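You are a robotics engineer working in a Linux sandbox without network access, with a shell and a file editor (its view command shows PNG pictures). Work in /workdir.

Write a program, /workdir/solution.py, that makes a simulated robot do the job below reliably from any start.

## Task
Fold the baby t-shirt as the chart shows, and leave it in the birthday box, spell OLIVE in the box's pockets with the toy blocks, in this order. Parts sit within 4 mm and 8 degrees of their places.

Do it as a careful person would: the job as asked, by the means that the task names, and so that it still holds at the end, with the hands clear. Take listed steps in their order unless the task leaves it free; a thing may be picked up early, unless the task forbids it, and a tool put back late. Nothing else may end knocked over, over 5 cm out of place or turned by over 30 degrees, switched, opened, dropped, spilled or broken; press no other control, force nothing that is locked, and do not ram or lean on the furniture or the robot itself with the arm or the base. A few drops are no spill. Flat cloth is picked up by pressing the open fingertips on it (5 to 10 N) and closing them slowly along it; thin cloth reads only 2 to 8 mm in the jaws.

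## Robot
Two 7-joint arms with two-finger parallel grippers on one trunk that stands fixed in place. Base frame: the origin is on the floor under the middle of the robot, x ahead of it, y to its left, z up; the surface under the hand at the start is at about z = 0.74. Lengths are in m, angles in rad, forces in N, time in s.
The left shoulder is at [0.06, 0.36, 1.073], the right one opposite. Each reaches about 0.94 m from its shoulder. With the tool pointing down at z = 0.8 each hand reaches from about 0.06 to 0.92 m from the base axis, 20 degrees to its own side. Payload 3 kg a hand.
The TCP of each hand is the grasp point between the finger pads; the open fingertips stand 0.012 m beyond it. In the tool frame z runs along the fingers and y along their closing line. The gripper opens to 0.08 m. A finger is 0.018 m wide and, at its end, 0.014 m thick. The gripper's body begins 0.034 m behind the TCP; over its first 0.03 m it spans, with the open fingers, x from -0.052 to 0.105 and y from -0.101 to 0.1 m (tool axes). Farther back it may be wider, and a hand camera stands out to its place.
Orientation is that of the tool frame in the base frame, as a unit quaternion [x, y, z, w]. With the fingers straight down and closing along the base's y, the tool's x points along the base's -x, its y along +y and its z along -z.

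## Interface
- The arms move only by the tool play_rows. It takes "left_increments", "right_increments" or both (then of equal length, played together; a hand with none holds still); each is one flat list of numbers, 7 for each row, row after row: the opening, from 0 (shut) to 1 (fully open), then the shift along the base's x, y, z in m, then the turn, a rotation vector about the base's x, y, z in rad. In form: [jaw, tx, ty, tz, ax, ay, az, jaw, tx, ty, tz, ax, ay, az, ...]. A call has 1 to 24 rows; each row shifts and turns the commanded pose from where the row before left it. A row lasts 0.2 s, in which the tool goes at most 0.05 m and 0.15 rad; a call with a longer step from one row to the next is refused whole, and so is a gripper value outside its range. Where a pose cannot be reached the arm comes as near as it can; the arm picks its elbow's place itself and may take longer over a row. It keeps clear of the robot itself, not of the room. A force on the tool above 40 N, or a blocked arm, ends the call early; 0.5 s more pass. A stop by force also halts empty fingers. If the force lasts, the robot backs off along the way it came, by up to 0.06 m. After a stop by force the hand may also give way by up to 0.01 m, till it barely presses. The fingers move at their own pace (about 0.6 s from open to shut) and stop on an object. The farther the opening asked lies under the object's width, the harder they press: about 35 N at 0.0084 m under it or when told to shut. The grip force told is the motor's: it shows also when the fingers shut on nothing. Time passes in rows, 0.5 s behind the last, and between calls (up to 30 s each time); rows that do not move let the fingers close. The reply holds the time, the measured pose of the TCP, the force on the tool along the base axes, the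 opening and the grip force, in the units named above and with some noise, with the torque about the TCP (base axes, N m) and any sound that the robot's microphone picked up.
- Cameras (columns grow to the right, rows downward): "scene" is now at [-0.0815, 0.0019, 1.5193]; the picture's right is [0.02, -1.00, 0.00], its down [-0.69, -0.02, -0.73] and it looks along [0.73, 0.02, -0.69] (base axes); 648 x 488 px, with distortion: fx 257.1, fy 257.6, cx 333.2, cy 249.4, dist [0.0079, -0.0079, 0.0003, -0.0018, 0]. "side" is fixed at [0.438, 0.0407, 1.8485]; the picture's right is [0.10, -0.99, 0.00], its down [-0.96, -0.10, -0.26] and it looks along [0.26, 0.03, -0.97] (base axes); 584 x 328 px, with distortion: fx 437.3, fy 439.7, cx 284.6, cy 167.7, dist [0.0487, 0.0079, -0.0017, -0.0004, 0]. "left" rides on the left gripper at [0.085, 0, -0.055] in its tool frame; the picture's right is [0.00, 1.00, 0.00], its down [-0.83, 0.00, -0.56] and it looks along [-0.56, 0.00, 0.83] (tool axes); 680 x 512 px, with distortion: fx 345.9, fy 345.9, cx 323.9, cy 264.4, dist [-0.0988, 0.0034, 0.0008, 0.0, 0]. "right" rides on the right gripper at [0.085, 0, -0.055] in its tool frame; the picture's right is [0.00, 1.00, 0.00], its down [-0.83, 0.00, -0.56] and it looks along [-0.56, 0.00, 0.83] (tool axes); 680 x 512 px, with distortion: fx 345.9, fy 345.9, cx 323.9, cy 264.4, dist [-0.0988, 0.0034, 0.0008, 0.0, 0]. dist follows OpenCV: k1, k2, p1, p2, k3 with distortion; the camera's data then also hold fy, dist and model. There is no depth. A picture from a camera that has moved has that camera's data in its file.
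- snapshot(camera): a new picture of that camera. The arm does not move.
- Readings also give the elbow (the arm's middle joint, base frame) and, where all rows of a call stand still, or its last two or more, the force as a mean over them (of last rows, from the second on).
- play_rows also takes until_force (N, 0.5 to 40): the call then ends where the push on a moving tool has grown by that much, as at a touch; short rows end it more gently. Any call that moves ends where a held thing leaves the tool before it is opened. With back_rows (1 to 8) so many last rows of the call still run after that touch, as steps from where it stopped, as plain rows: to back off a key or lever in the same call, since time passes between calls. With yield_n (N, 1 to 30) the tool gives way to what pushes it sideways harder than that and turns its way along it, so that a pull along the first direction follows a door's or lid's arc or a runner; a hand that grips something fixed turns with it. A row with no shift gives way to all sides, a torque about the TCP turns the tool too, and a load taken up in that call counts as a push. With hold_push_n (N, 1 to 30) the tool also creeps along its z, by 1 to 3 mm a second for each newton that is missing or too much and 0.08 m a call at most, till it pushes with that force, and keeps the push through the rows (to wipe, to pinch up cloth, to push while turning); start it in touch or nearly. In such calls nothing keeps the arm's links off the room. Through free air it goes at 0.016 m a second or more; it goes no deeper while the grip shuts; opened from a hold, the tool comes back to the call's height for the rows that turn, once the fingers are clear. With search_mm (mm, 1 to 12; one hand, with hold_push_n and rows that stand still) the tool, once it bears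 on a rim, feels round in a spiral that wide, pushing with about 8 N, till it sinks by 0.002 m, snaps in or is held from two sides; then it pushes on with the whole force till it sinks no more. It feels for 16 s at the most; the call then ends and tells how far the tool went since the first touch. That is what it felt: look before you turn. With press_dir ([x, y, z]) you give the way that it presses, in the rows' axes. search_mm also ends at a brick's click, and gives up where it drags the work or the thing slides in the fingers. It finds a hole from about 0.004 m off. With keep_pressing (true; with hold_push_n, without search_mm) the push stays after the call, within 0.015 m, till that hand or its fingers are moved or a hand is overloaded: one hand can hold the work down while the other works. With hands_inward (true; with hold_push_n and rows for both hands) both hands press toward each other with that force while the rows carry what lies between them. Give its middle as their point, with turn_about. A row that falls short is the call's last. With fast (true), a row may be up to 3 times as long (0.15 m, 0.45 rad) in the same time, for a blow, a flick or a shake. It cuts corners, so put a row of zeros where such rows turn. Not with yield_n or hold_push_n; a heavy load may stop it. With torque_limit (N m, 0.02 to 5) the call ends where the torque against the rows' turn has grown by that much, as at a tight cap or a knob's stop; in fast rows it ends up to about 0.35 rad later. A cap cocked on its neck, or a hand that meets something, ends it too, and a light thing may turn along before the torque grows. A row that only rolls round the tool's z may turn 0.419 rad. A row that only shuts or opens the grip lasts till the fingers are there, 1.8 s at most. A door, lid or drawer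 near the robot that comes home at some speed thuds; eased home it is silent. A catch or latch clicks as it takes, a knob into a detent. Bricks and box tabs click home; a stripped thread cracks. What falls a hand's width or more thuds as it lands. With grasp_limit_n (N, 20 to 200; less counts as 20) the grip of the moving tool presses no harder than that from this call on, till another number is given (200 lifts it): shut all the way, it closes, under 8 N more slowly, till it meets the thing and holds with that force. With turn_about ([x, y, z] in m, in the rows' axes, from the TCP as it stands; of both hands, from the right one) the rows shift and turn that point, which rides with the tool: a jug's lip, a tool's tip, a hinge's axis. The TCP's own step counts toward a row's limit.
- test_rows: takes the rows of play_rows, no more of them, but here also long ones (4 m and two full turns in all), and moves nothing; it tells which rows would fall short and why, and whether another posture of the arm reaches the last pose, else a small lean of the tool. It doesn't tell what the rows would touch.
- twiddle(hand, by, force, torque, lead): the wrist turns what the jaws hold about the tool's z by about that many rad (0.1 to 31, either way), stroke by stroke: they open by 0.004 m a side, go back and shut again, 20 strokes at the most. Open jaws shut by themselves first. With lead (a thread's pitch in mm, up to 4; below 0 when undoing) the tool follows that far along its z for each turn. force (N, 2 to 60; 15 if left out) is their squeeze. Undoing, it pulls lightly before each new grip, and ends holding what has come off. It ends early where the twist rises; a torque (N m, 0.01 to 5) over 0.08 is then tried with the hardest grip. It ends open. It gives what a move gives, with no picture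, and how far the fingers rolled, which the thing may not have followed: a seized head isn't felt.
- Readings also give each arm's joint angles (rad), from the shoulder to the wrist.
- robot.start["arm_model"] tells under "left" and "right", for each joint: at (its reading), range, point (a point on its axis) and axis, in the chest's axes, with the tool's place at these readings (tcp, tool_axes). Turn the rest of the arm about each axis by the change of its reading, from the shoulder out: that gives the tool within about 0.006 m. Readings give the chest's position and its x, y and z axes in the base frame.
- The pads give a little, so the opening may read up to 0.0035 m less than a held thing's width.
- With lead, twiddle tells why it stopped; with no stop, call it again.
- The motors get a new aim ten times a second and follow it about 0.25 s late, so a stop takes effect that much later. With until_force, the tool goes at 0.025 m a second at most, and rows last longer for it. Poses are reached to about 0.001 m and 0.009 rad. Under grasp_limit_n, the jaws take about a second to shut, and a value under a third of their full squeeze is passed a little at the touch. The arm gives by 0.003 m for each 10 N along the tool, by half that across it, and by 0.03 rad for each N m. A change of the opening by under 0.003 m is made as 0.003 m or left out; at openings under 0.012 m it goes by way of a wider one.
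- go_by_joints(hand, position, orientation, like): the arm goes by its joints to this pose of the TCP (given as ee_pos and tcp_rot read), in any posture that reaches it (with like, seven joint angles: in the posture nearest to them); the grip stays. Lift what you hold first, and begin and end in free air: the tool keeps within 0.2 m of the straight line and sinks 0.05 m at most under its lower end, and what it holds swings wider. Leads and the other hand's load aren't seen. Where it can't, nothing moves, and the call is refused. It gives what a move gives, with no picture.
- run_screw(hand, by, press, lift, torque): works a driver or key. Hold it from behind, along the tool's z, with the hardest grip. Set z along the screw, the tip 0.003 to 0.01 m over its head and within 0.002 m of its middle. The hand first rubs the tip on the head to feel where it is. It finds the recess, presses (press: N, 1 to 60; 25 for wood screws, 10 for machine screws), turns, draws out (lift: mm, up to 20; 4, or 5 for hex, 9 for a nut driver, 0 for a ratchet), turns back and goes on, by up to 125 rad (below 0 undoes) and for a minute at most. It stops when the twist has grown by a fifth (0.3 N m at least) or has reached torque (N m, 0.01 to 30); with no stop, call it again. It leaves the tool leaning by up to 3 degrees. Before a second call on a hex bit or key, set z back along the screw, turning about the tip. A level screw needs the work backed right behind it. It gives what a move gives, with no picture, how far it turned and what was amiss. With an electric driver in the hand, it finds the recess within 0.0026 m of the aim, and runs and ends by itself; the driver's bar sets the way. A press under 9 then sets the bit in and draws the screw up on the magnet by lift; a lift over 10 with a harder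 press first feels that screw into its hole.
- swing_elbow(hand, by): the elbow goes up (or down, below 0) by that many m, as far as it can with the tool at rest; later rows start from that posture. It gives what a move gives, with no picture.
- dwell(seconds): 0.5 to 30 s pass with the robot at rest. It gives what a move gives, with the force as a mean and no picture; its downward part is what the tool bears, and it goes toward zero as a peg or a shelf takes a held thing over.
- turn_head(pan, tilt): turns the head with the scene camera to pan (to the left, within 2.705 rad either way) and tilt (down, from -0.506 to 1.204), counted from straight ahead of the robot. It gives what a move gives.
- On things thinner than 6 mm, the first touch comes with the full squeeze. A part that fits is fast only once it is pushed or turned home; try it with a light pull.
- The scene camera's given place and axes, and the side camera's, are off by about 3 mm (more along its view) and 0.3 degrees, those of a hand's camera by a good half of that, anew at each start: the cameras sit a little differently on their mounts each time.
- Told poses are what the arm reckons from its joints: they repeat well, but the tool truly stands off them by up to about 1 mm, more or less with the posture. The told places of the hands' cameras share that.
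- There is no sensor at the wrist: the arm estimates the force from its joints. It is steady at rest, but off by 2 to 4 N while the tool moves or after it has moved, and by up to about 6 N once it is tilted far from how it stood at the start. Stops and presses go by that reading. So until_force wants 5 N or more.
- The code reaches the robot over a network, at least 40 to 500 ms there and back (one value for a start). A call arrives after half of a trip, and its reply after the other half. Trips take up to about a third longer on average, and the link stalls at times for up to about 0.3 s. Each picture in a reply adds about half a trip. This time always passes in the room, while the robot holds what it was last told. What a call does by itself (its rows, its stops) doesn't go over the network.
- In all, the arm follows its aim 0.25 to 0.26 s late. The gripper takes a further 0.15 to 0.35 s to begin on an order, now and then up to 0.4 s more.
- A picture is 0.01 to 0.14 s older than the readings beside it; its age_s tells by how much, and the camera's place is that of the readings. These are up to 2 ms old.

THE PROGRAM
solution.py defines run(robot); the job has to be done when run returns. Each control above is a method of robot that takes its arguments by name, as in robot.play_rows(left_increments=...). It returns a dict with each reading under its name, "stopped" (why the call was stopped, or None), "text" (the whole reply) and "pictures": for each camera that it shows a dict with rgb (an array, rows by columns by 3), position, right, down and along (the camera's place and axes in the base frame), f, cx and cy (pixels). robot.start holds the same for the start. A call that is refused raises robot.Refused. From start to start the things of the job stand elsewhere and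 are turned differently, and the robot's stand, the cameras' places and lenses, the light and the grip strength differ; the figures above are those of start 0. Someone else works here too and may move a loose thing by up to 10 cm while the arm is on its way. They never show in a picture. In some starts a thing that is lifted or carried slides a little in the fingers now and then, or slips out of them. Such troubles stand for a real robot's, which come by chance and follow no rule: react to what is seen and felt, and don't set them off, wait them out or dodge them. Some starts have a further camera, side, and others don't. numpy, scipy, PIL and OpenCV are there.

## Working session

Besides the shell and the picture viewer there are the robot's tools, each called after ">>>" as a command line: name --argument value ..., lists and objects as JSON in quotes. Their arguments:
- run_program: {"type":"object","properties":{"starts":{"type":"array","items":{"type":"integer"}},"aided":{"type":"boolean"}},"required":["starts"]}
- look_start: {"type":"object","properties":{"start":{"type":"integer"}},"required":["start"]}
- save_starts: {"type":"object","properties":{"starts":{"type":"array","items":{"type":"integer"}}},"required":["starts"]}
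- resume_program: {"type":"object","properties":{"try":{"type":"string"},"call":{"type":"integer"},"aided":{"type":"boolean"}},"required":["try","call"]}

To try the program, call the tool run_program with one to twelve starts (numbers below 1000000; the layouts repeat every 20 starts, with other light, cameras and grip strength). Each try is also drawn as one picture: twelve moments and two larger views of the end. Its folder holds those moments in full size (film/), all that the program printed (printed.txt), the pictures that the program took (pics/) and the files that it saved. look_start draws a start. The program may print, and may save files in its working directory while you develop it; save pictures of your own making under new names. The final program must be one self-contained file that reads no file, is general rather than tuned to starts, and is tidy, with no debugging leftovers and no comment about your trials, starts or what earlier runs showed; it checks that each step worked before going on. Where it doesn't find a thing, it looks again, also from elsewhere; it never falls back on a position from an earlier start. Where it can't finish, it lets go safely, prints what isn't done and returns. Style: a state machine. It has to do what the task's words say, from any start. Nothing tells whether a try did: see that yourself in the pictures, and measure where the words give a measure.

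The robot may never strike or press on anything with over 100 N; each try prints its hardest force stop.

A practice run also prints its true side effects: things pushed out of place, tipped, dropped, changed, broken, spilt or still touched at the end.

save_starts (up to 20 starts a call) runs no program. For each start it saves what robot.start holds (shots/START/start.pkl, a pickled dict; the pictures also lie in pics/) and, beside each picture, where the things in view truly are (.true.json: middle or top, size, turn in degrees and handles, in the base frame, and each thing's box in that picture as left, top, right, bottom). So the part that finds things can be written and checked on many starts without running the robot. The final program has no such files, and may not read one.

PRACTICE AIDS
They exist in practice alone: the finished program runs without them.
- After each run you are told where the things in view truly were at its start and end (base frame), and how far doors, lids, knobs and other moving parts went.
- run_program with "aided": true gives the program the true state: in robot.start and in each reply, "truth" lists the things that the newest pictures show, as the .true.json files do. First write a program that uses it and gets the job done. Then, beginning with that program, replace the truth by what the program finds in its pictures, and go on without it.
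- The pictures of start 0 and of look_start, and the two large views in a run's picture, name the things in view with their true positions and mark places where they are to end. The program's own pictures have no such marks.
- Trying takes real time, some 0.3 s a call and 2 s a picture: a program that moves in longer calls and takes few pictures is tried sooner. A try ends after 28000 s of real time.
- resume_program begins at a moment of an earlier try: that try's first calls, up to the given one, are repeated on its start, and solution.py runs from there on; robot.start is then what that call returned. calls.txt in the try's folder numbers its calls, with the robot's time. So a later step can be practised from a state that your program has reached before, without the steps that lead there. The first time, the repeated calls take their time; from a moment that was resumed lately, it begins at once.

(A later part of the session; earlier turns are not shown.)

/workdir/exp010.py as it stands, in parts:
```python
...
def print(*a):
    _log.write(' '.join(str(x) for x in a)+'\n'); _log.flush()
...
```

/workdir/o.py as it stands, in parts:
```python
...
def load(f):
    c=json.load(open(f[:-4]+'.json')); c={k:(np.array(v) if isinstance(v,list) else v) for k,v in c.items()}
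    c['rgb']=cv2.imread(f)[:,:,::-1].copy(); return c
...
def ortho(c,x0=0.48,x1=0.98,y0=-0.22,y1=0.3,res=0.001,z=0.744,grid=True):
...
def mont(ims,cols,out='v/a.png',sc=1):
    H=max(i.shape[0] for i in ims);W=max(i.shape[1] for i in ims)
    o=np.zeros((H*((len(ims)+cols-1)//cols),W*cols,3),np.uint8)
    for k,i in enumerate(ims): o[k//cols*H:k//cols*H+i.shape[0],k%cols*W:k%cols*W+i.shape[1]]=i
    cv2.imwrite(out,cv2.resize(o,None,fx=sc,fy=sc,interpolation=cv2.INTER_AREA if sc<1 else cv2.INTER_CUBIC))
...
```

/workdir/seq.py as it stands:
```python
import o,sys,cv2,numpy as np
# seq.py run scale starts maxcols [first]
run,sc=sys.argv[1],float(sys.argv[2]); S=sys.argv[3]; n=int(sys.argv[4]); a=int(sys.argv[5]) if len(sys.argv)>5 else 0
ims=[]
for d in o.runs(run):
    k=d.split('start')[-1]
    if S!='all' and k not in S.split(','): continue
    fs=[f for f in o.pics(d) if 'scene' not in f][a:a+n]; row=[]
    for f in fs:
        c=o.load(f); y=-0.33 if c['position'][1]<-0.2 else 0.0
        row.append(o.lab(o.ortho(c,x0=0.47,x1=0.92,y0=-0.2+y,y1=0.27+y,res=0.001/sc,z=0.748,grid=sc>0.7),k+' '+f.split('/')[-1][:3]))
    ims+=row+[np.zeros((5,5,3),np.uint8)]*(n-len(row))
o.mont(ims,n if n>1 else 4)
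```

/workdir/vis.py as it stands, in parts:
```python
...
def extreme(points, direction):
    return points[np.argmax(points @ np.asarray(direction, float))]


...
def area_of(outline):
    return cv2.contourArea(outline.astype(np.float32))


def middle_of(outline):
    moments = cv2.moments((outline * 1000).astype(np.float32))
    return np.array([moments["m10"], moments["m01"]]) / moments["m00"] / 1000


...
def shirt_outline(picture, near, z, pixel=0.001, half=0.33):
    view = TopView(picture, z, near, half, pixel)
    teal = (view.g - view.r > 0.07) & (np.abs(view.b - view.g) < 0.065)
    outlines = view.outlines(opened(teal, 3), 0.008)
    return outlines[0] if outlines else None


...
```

View /workdir/v/a.png

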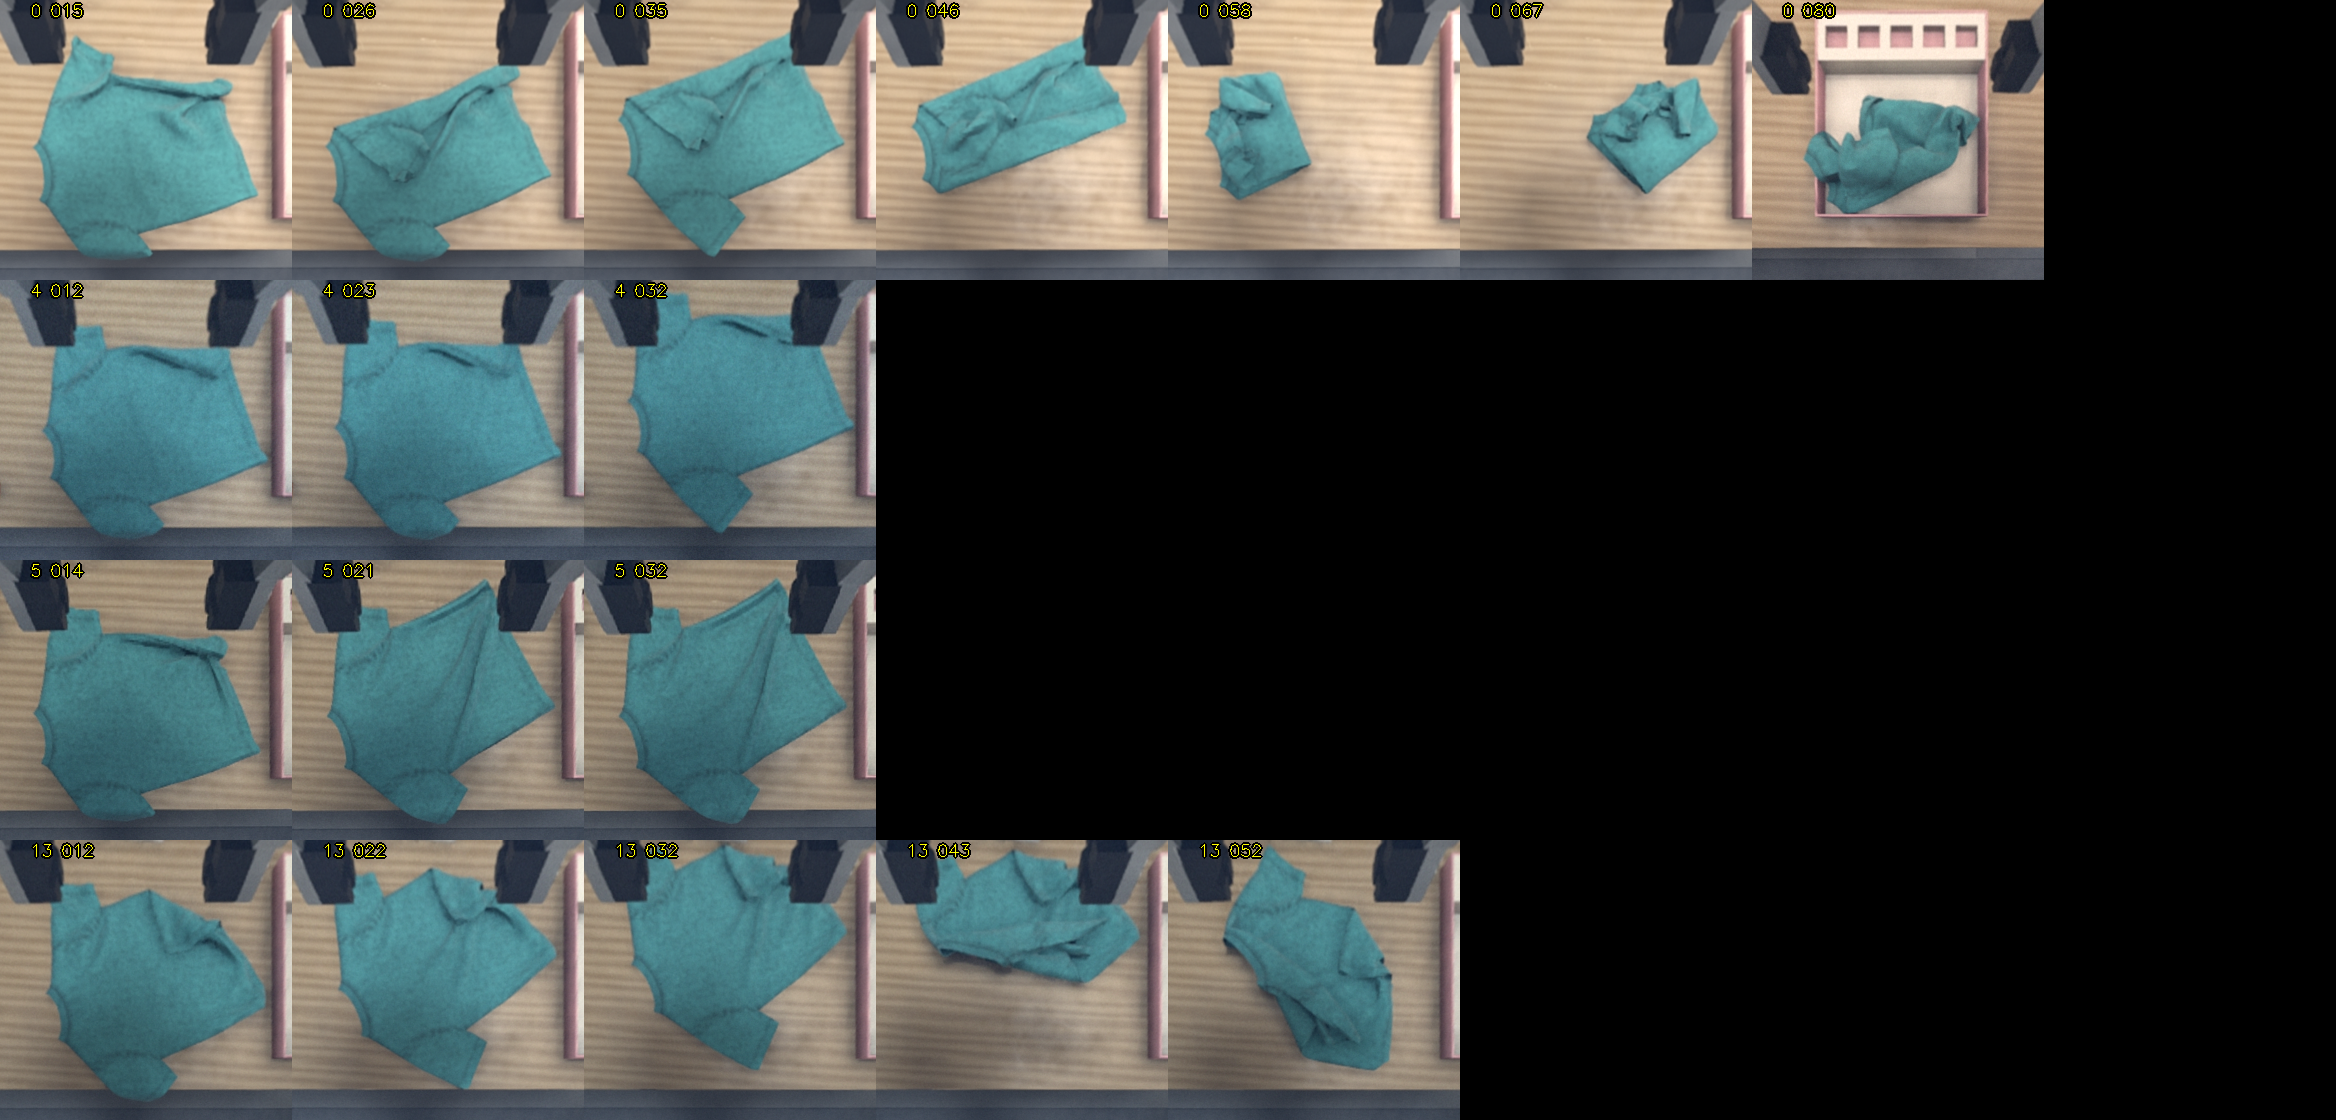

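```bash
cd /workdir && python3 seq.py 009 0.55 1,2,3,6,8,10,11,12 8
```

```text
(no output)
```

View /workdir/v/a.png

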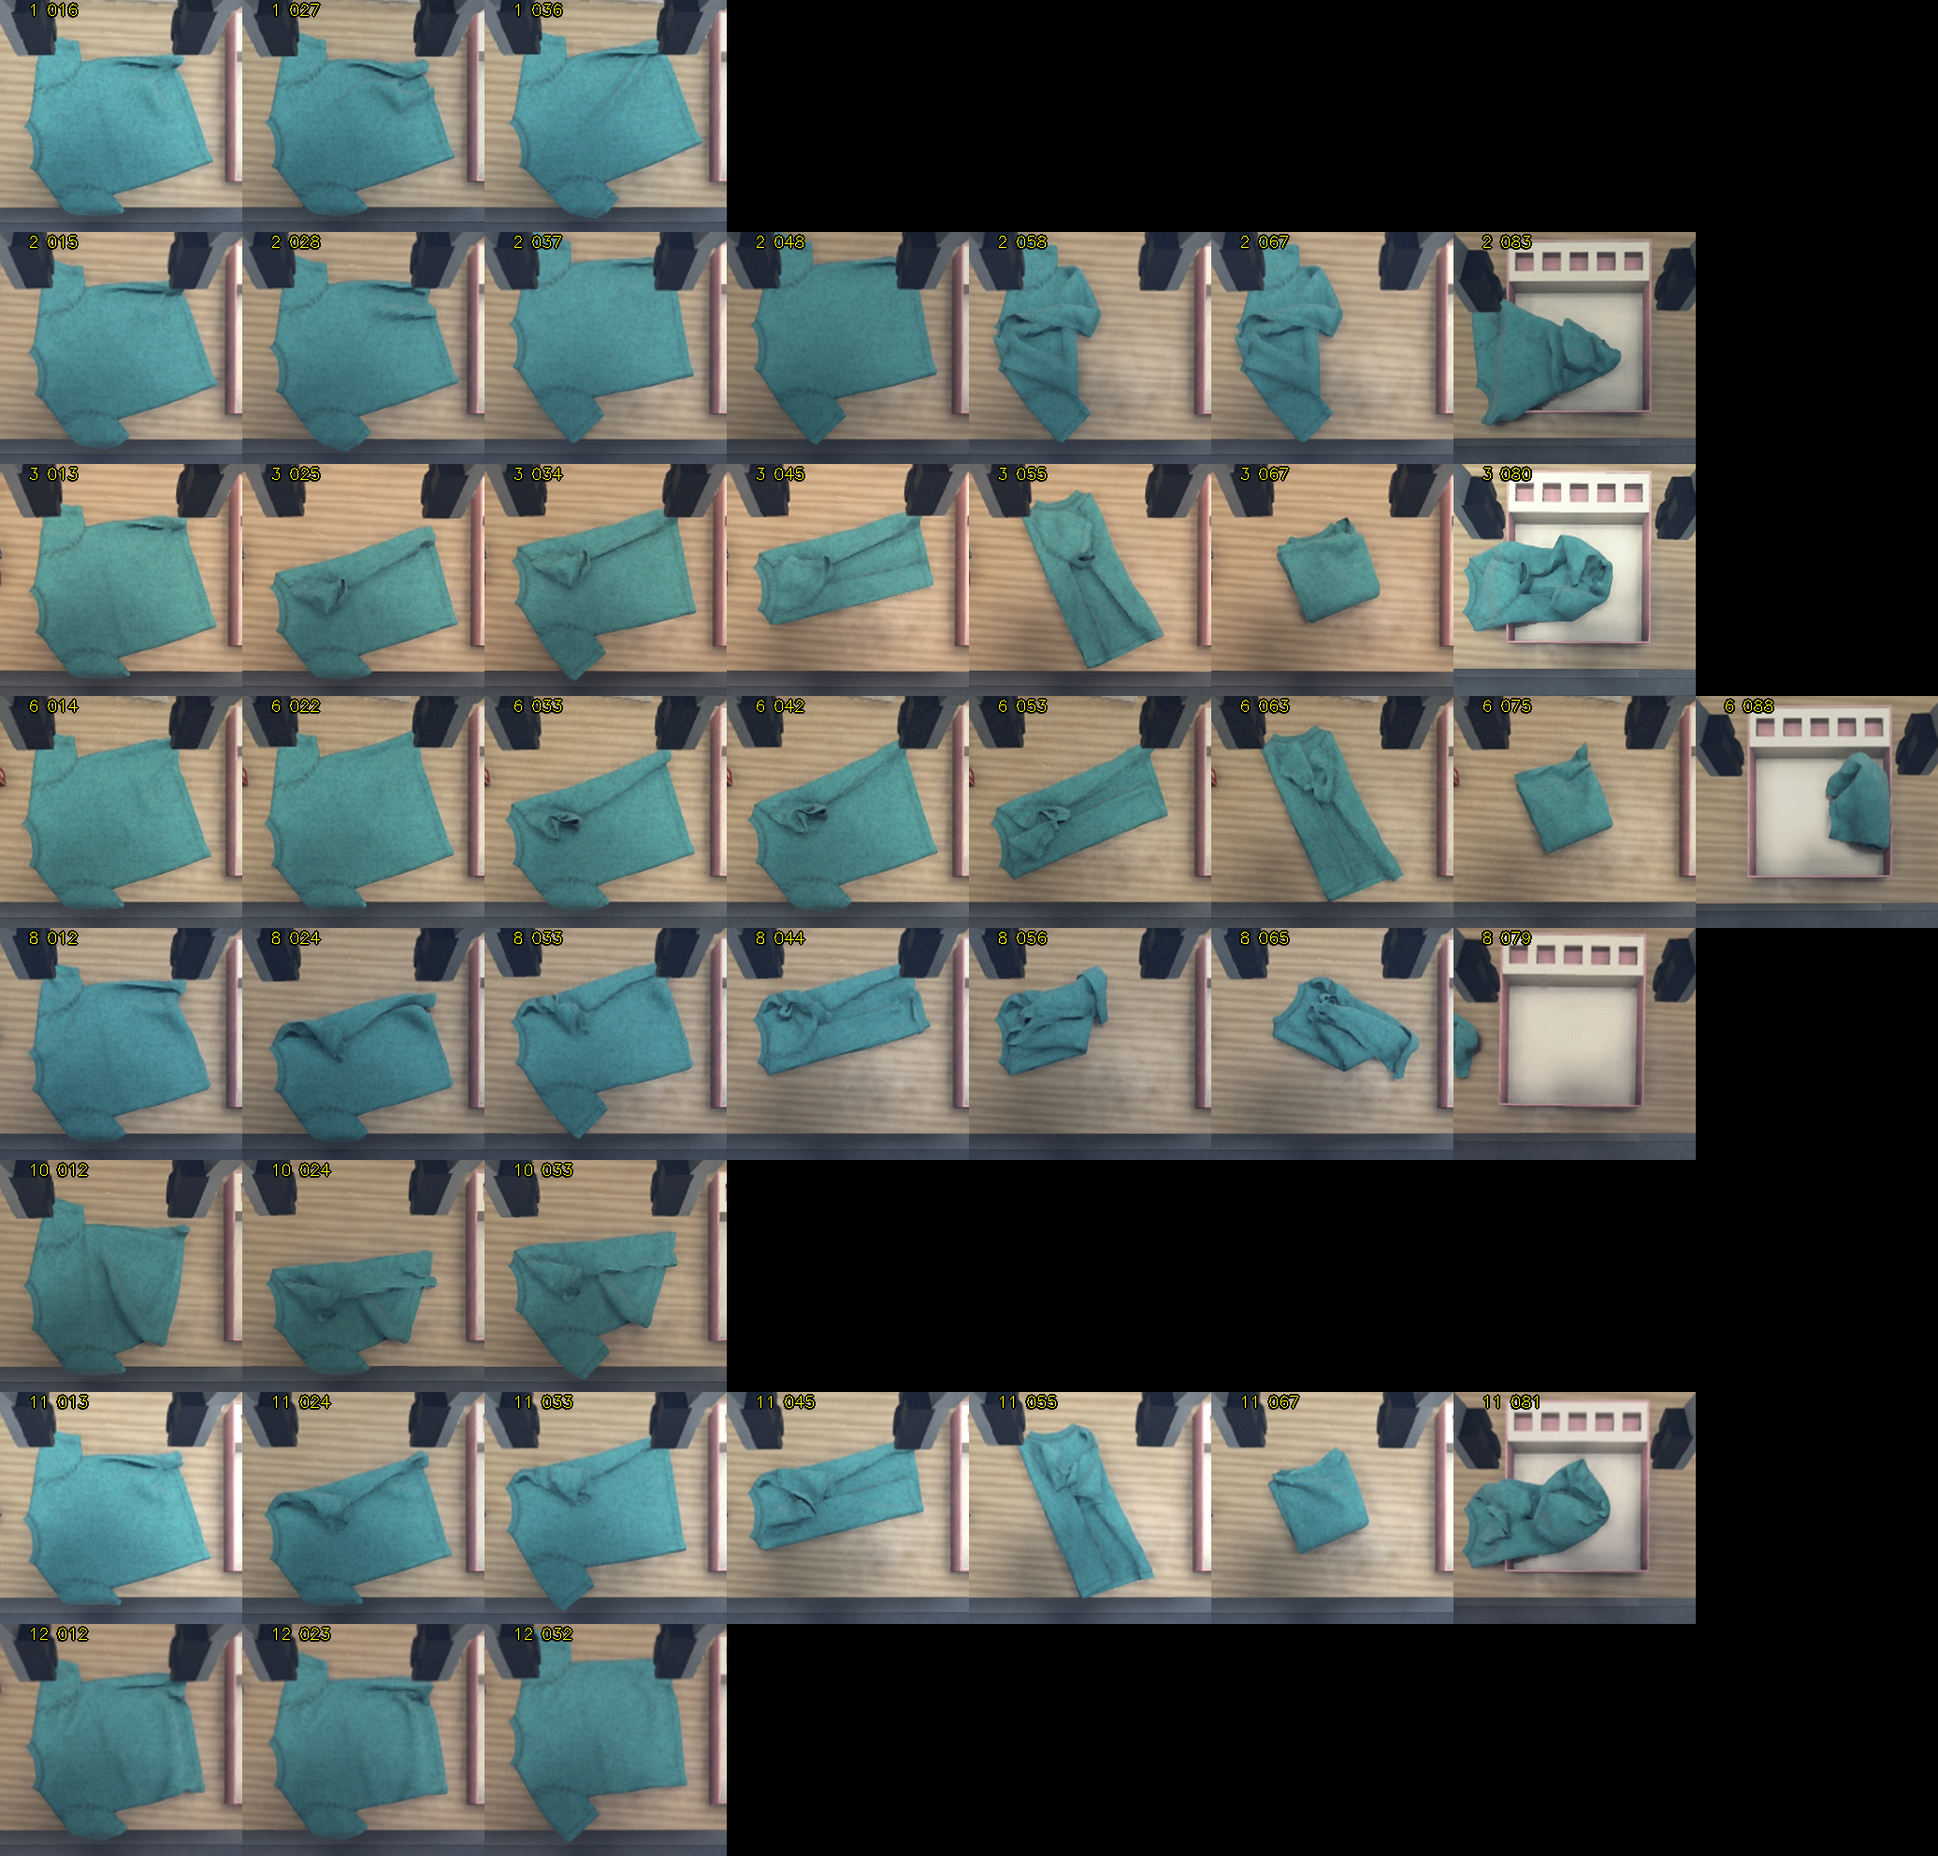

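```bash
cd /workdir && ls runs/002_start0/pics runs/003_start0/pics runs/004_start1/pics | head -80; cat > t9.py <<'E'
import o,glob,numpy as np
for d in ['002_start0','003_start0','004_start1','005_start1']:
    for f in sorted(glob.glob(f'runs/{d}/pics/*.png'))[:8]:
        c=o.load(f); print(f,c['position'].round(2),c['along'].round(2))
E
python3 t9.py
```

```text
runs/002_start0/pics:
000_left.json
000_left.png
000_right.json
000_right.png
000_scene.json
000_scene.png
000_side.json
000_side.png
002_right.json
002_right.png
005_left.json
005_left.png
007_left.json
007_left.png
010_left.json
010_left.png
014_right.json
014_right.png
015_scene.json
015_scene.png
016_side.json
016_side.png

runs/003_start0/pics:
000_left.json
000_left.png
000_right.json
000_right.png
000_scene.json
000_scene.png
000_side.json
000_side.png
006_left.json
006_left.png
009_side.json
009_side.png
011_right.json
011_right.png
018_right.json
018_right.png
020_scene.json
020_scene.png
021_side.json
021_side.png

runs/004_start1/pics:
000_left.json
000_left.png
000_right.json
000_right.png
000_scene.json
000_scene.png
000_side.json
000_side.png
007_right.json
007_right.png
009_scene.json
009_scene.png
010_left.json
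010_left.png
012_side.json
012_side.png
runs/002_start0/pics/000_left.png [0.38 0.37 1.13] [ 0.56  0.   -0.83]
runs/002_start0/pics/000_right.png [ 0.57 -0.05  1.06] [ 0.56  0.   -0.83]
runs/002_start0/pics/000_scene.png [-0.08  0.    1.52] [ 0.73  0.02 -0.69]
runs/002_start0/pics/000_side.png [0.44 0.04 1.85] [ 0.26  0.03 -0.97]
runs/002_start0/pics/002_right.png [ 0.53 -0.3   1.1 ] [ 0.56  0.   -0.83]
runs/002_start0/pics/005_left.png [0.61 0.1  1.06] [ 0.56  0.   -0.83]
runs/002_start0/pics/007_left.png [0.67 0.1  1.07] [ 0.24 -0.   -0.97]
runs/002_start0/pics/010_left.png [0.72 0.02 0.91] [ 0.86  0.01 -0.52]
runs/003_start0/pics/000_left.png [0.38 0.37 1.13] [ 0.56  0.   -0.83]
runs/003_start0/pics/000_right.png [ 0.57 -0.05  1.06] [ 0.56  0.   -0.83]
runs/003_start0/pics/000_scene.png [-0.08  0.    1.52] [ 0.73  0.02 -0.69]
runs/003_start0/pics/000_side.png [0.44 0.04 1.85] [ 0.26  0.03 -0.97]
runs/003_start0/pics/006_left.png [0.62 0.15 0.81] [ 0.57 -0.   -0.82]
runs/003_start0/pics/009_side.png [0.44 0.04 1.85] [ 0.26  0.03 -0.97]
runs/003_start0/pics/011_right.png [ 0.71 -0.03  0.96] [ 0.56  0.   -0.83]
runs/003_start0/pics/018_right.png [ 0.71 -0.02  0.94] [ 0.57  0.   -0.82]
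runs/004_start1/pics/000_left.png [0.38 0.38 1.13] [ 0.56  0.   -0.83]
runs/004_start1/pics/000_right.png [ 0.58 -0.15  1.13] [ 0.56 -0.   -0.83]
runs/004_start1/pics/000_scene.png [-0.08  0.    1.53] [ 0.82  0.04 -0.57]
runs/004_start1/pics/000_side.png [ 0.6  -0.19  2.22] [ 0.04  0.15 -0.99]
runs/004_start1/pics/007_right.png [0.66 0.01 0.81] [ 0.56  0.   -0.83]
runs/004_start1/pics/009_scene.png [-0.08  0.    1.53] [ 0.82  0.04 -0.57]
runs/004_start1/pics/010_left.png [0.39 0.48 0.98] [ 0.64 -0.75 -0.19]
runs/004_start1/pics/012_side.png [ 0.6  -0.19  2.22] [ 0.04  0.15 -0.99]
runs/005_start1/pics/000_left.png [0.38 0.38 1.13] [ 0.56  0.   -0.83]
runs/005_start1/pics/000_right.png [ 0.58 -0.15  1.13] [ 0.56 -0.   -0.83]
runs/005_start1/pics/000_scene.png [-0.08  0.    1.53] [ 0.82  0.04 -0.57]
runs/005_start1/pics/000_side.png [ 0.6  -0.19  2.22] [ 0.04  0.15 -0.99]
runs/005_start1/pics/008_right.png [ 0.66 -0.11  0.95] [ 0.4   0.4  -0.83]
runs/005_start1/pics/015_scene.png [-0.08  0.    1.53] [ 0.82  0.04 -0.57]
runs/005_start1/pics/022_left.png [0.56 0.05 1.15] [ 0.38 -0.   -0.93]
```

```bash
cd /workdir && cat > t9.py <<'E'
import o,glob,numpy as np,cv2,vis
ims=[]
for f in ['runs/002_start0/pics/007_left.png','runs/002_start0/pics/005_left.png']:
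    c=o.load(f); res=0.0004
    im=o.ortho(c,x0=0.64,x1=0.9,y0=-0.05,y1=0.23,res=res,z=0.748)
    P=vis.shirt_outline(c,(0.75,0.1),0.748)
    px=lambda p:(int((0.23-p[1])/res),int((0.9-p[0])/res))
    for p in P[::3]: cv2.circle(im,px(p),1,(0,255,255),-1)
    for p in [(0.690,0.157),(0.738,0.008)]: cv2.circle(im,px(p),5,(0,0,255),1)
    print(vis.middle_of(P),vis.area_of(P),vis.extreme(P,(-1,1)),vis.extreme(P,(0,-1)),vis.extreme(P,(-1,-1)),vis.extreme(P,(-1,0)))
    ims.append(im)
o.mont(ims,2)
E
cat src/[a-c]_*.py > vis.py; python3 t9.py
```

```text
[0.7698233  0.09414394] 0.024381000803835692 [0.69  0.168] [ 0.73  -0.012] [0.692 0.015] [0.686 0.107]
[0.77044805 0.0948207 ] 0.024484000672349793 [0.69  0.169] [ 0.731 -0.012] [0.692 0.015] [0.685 0.112]
```

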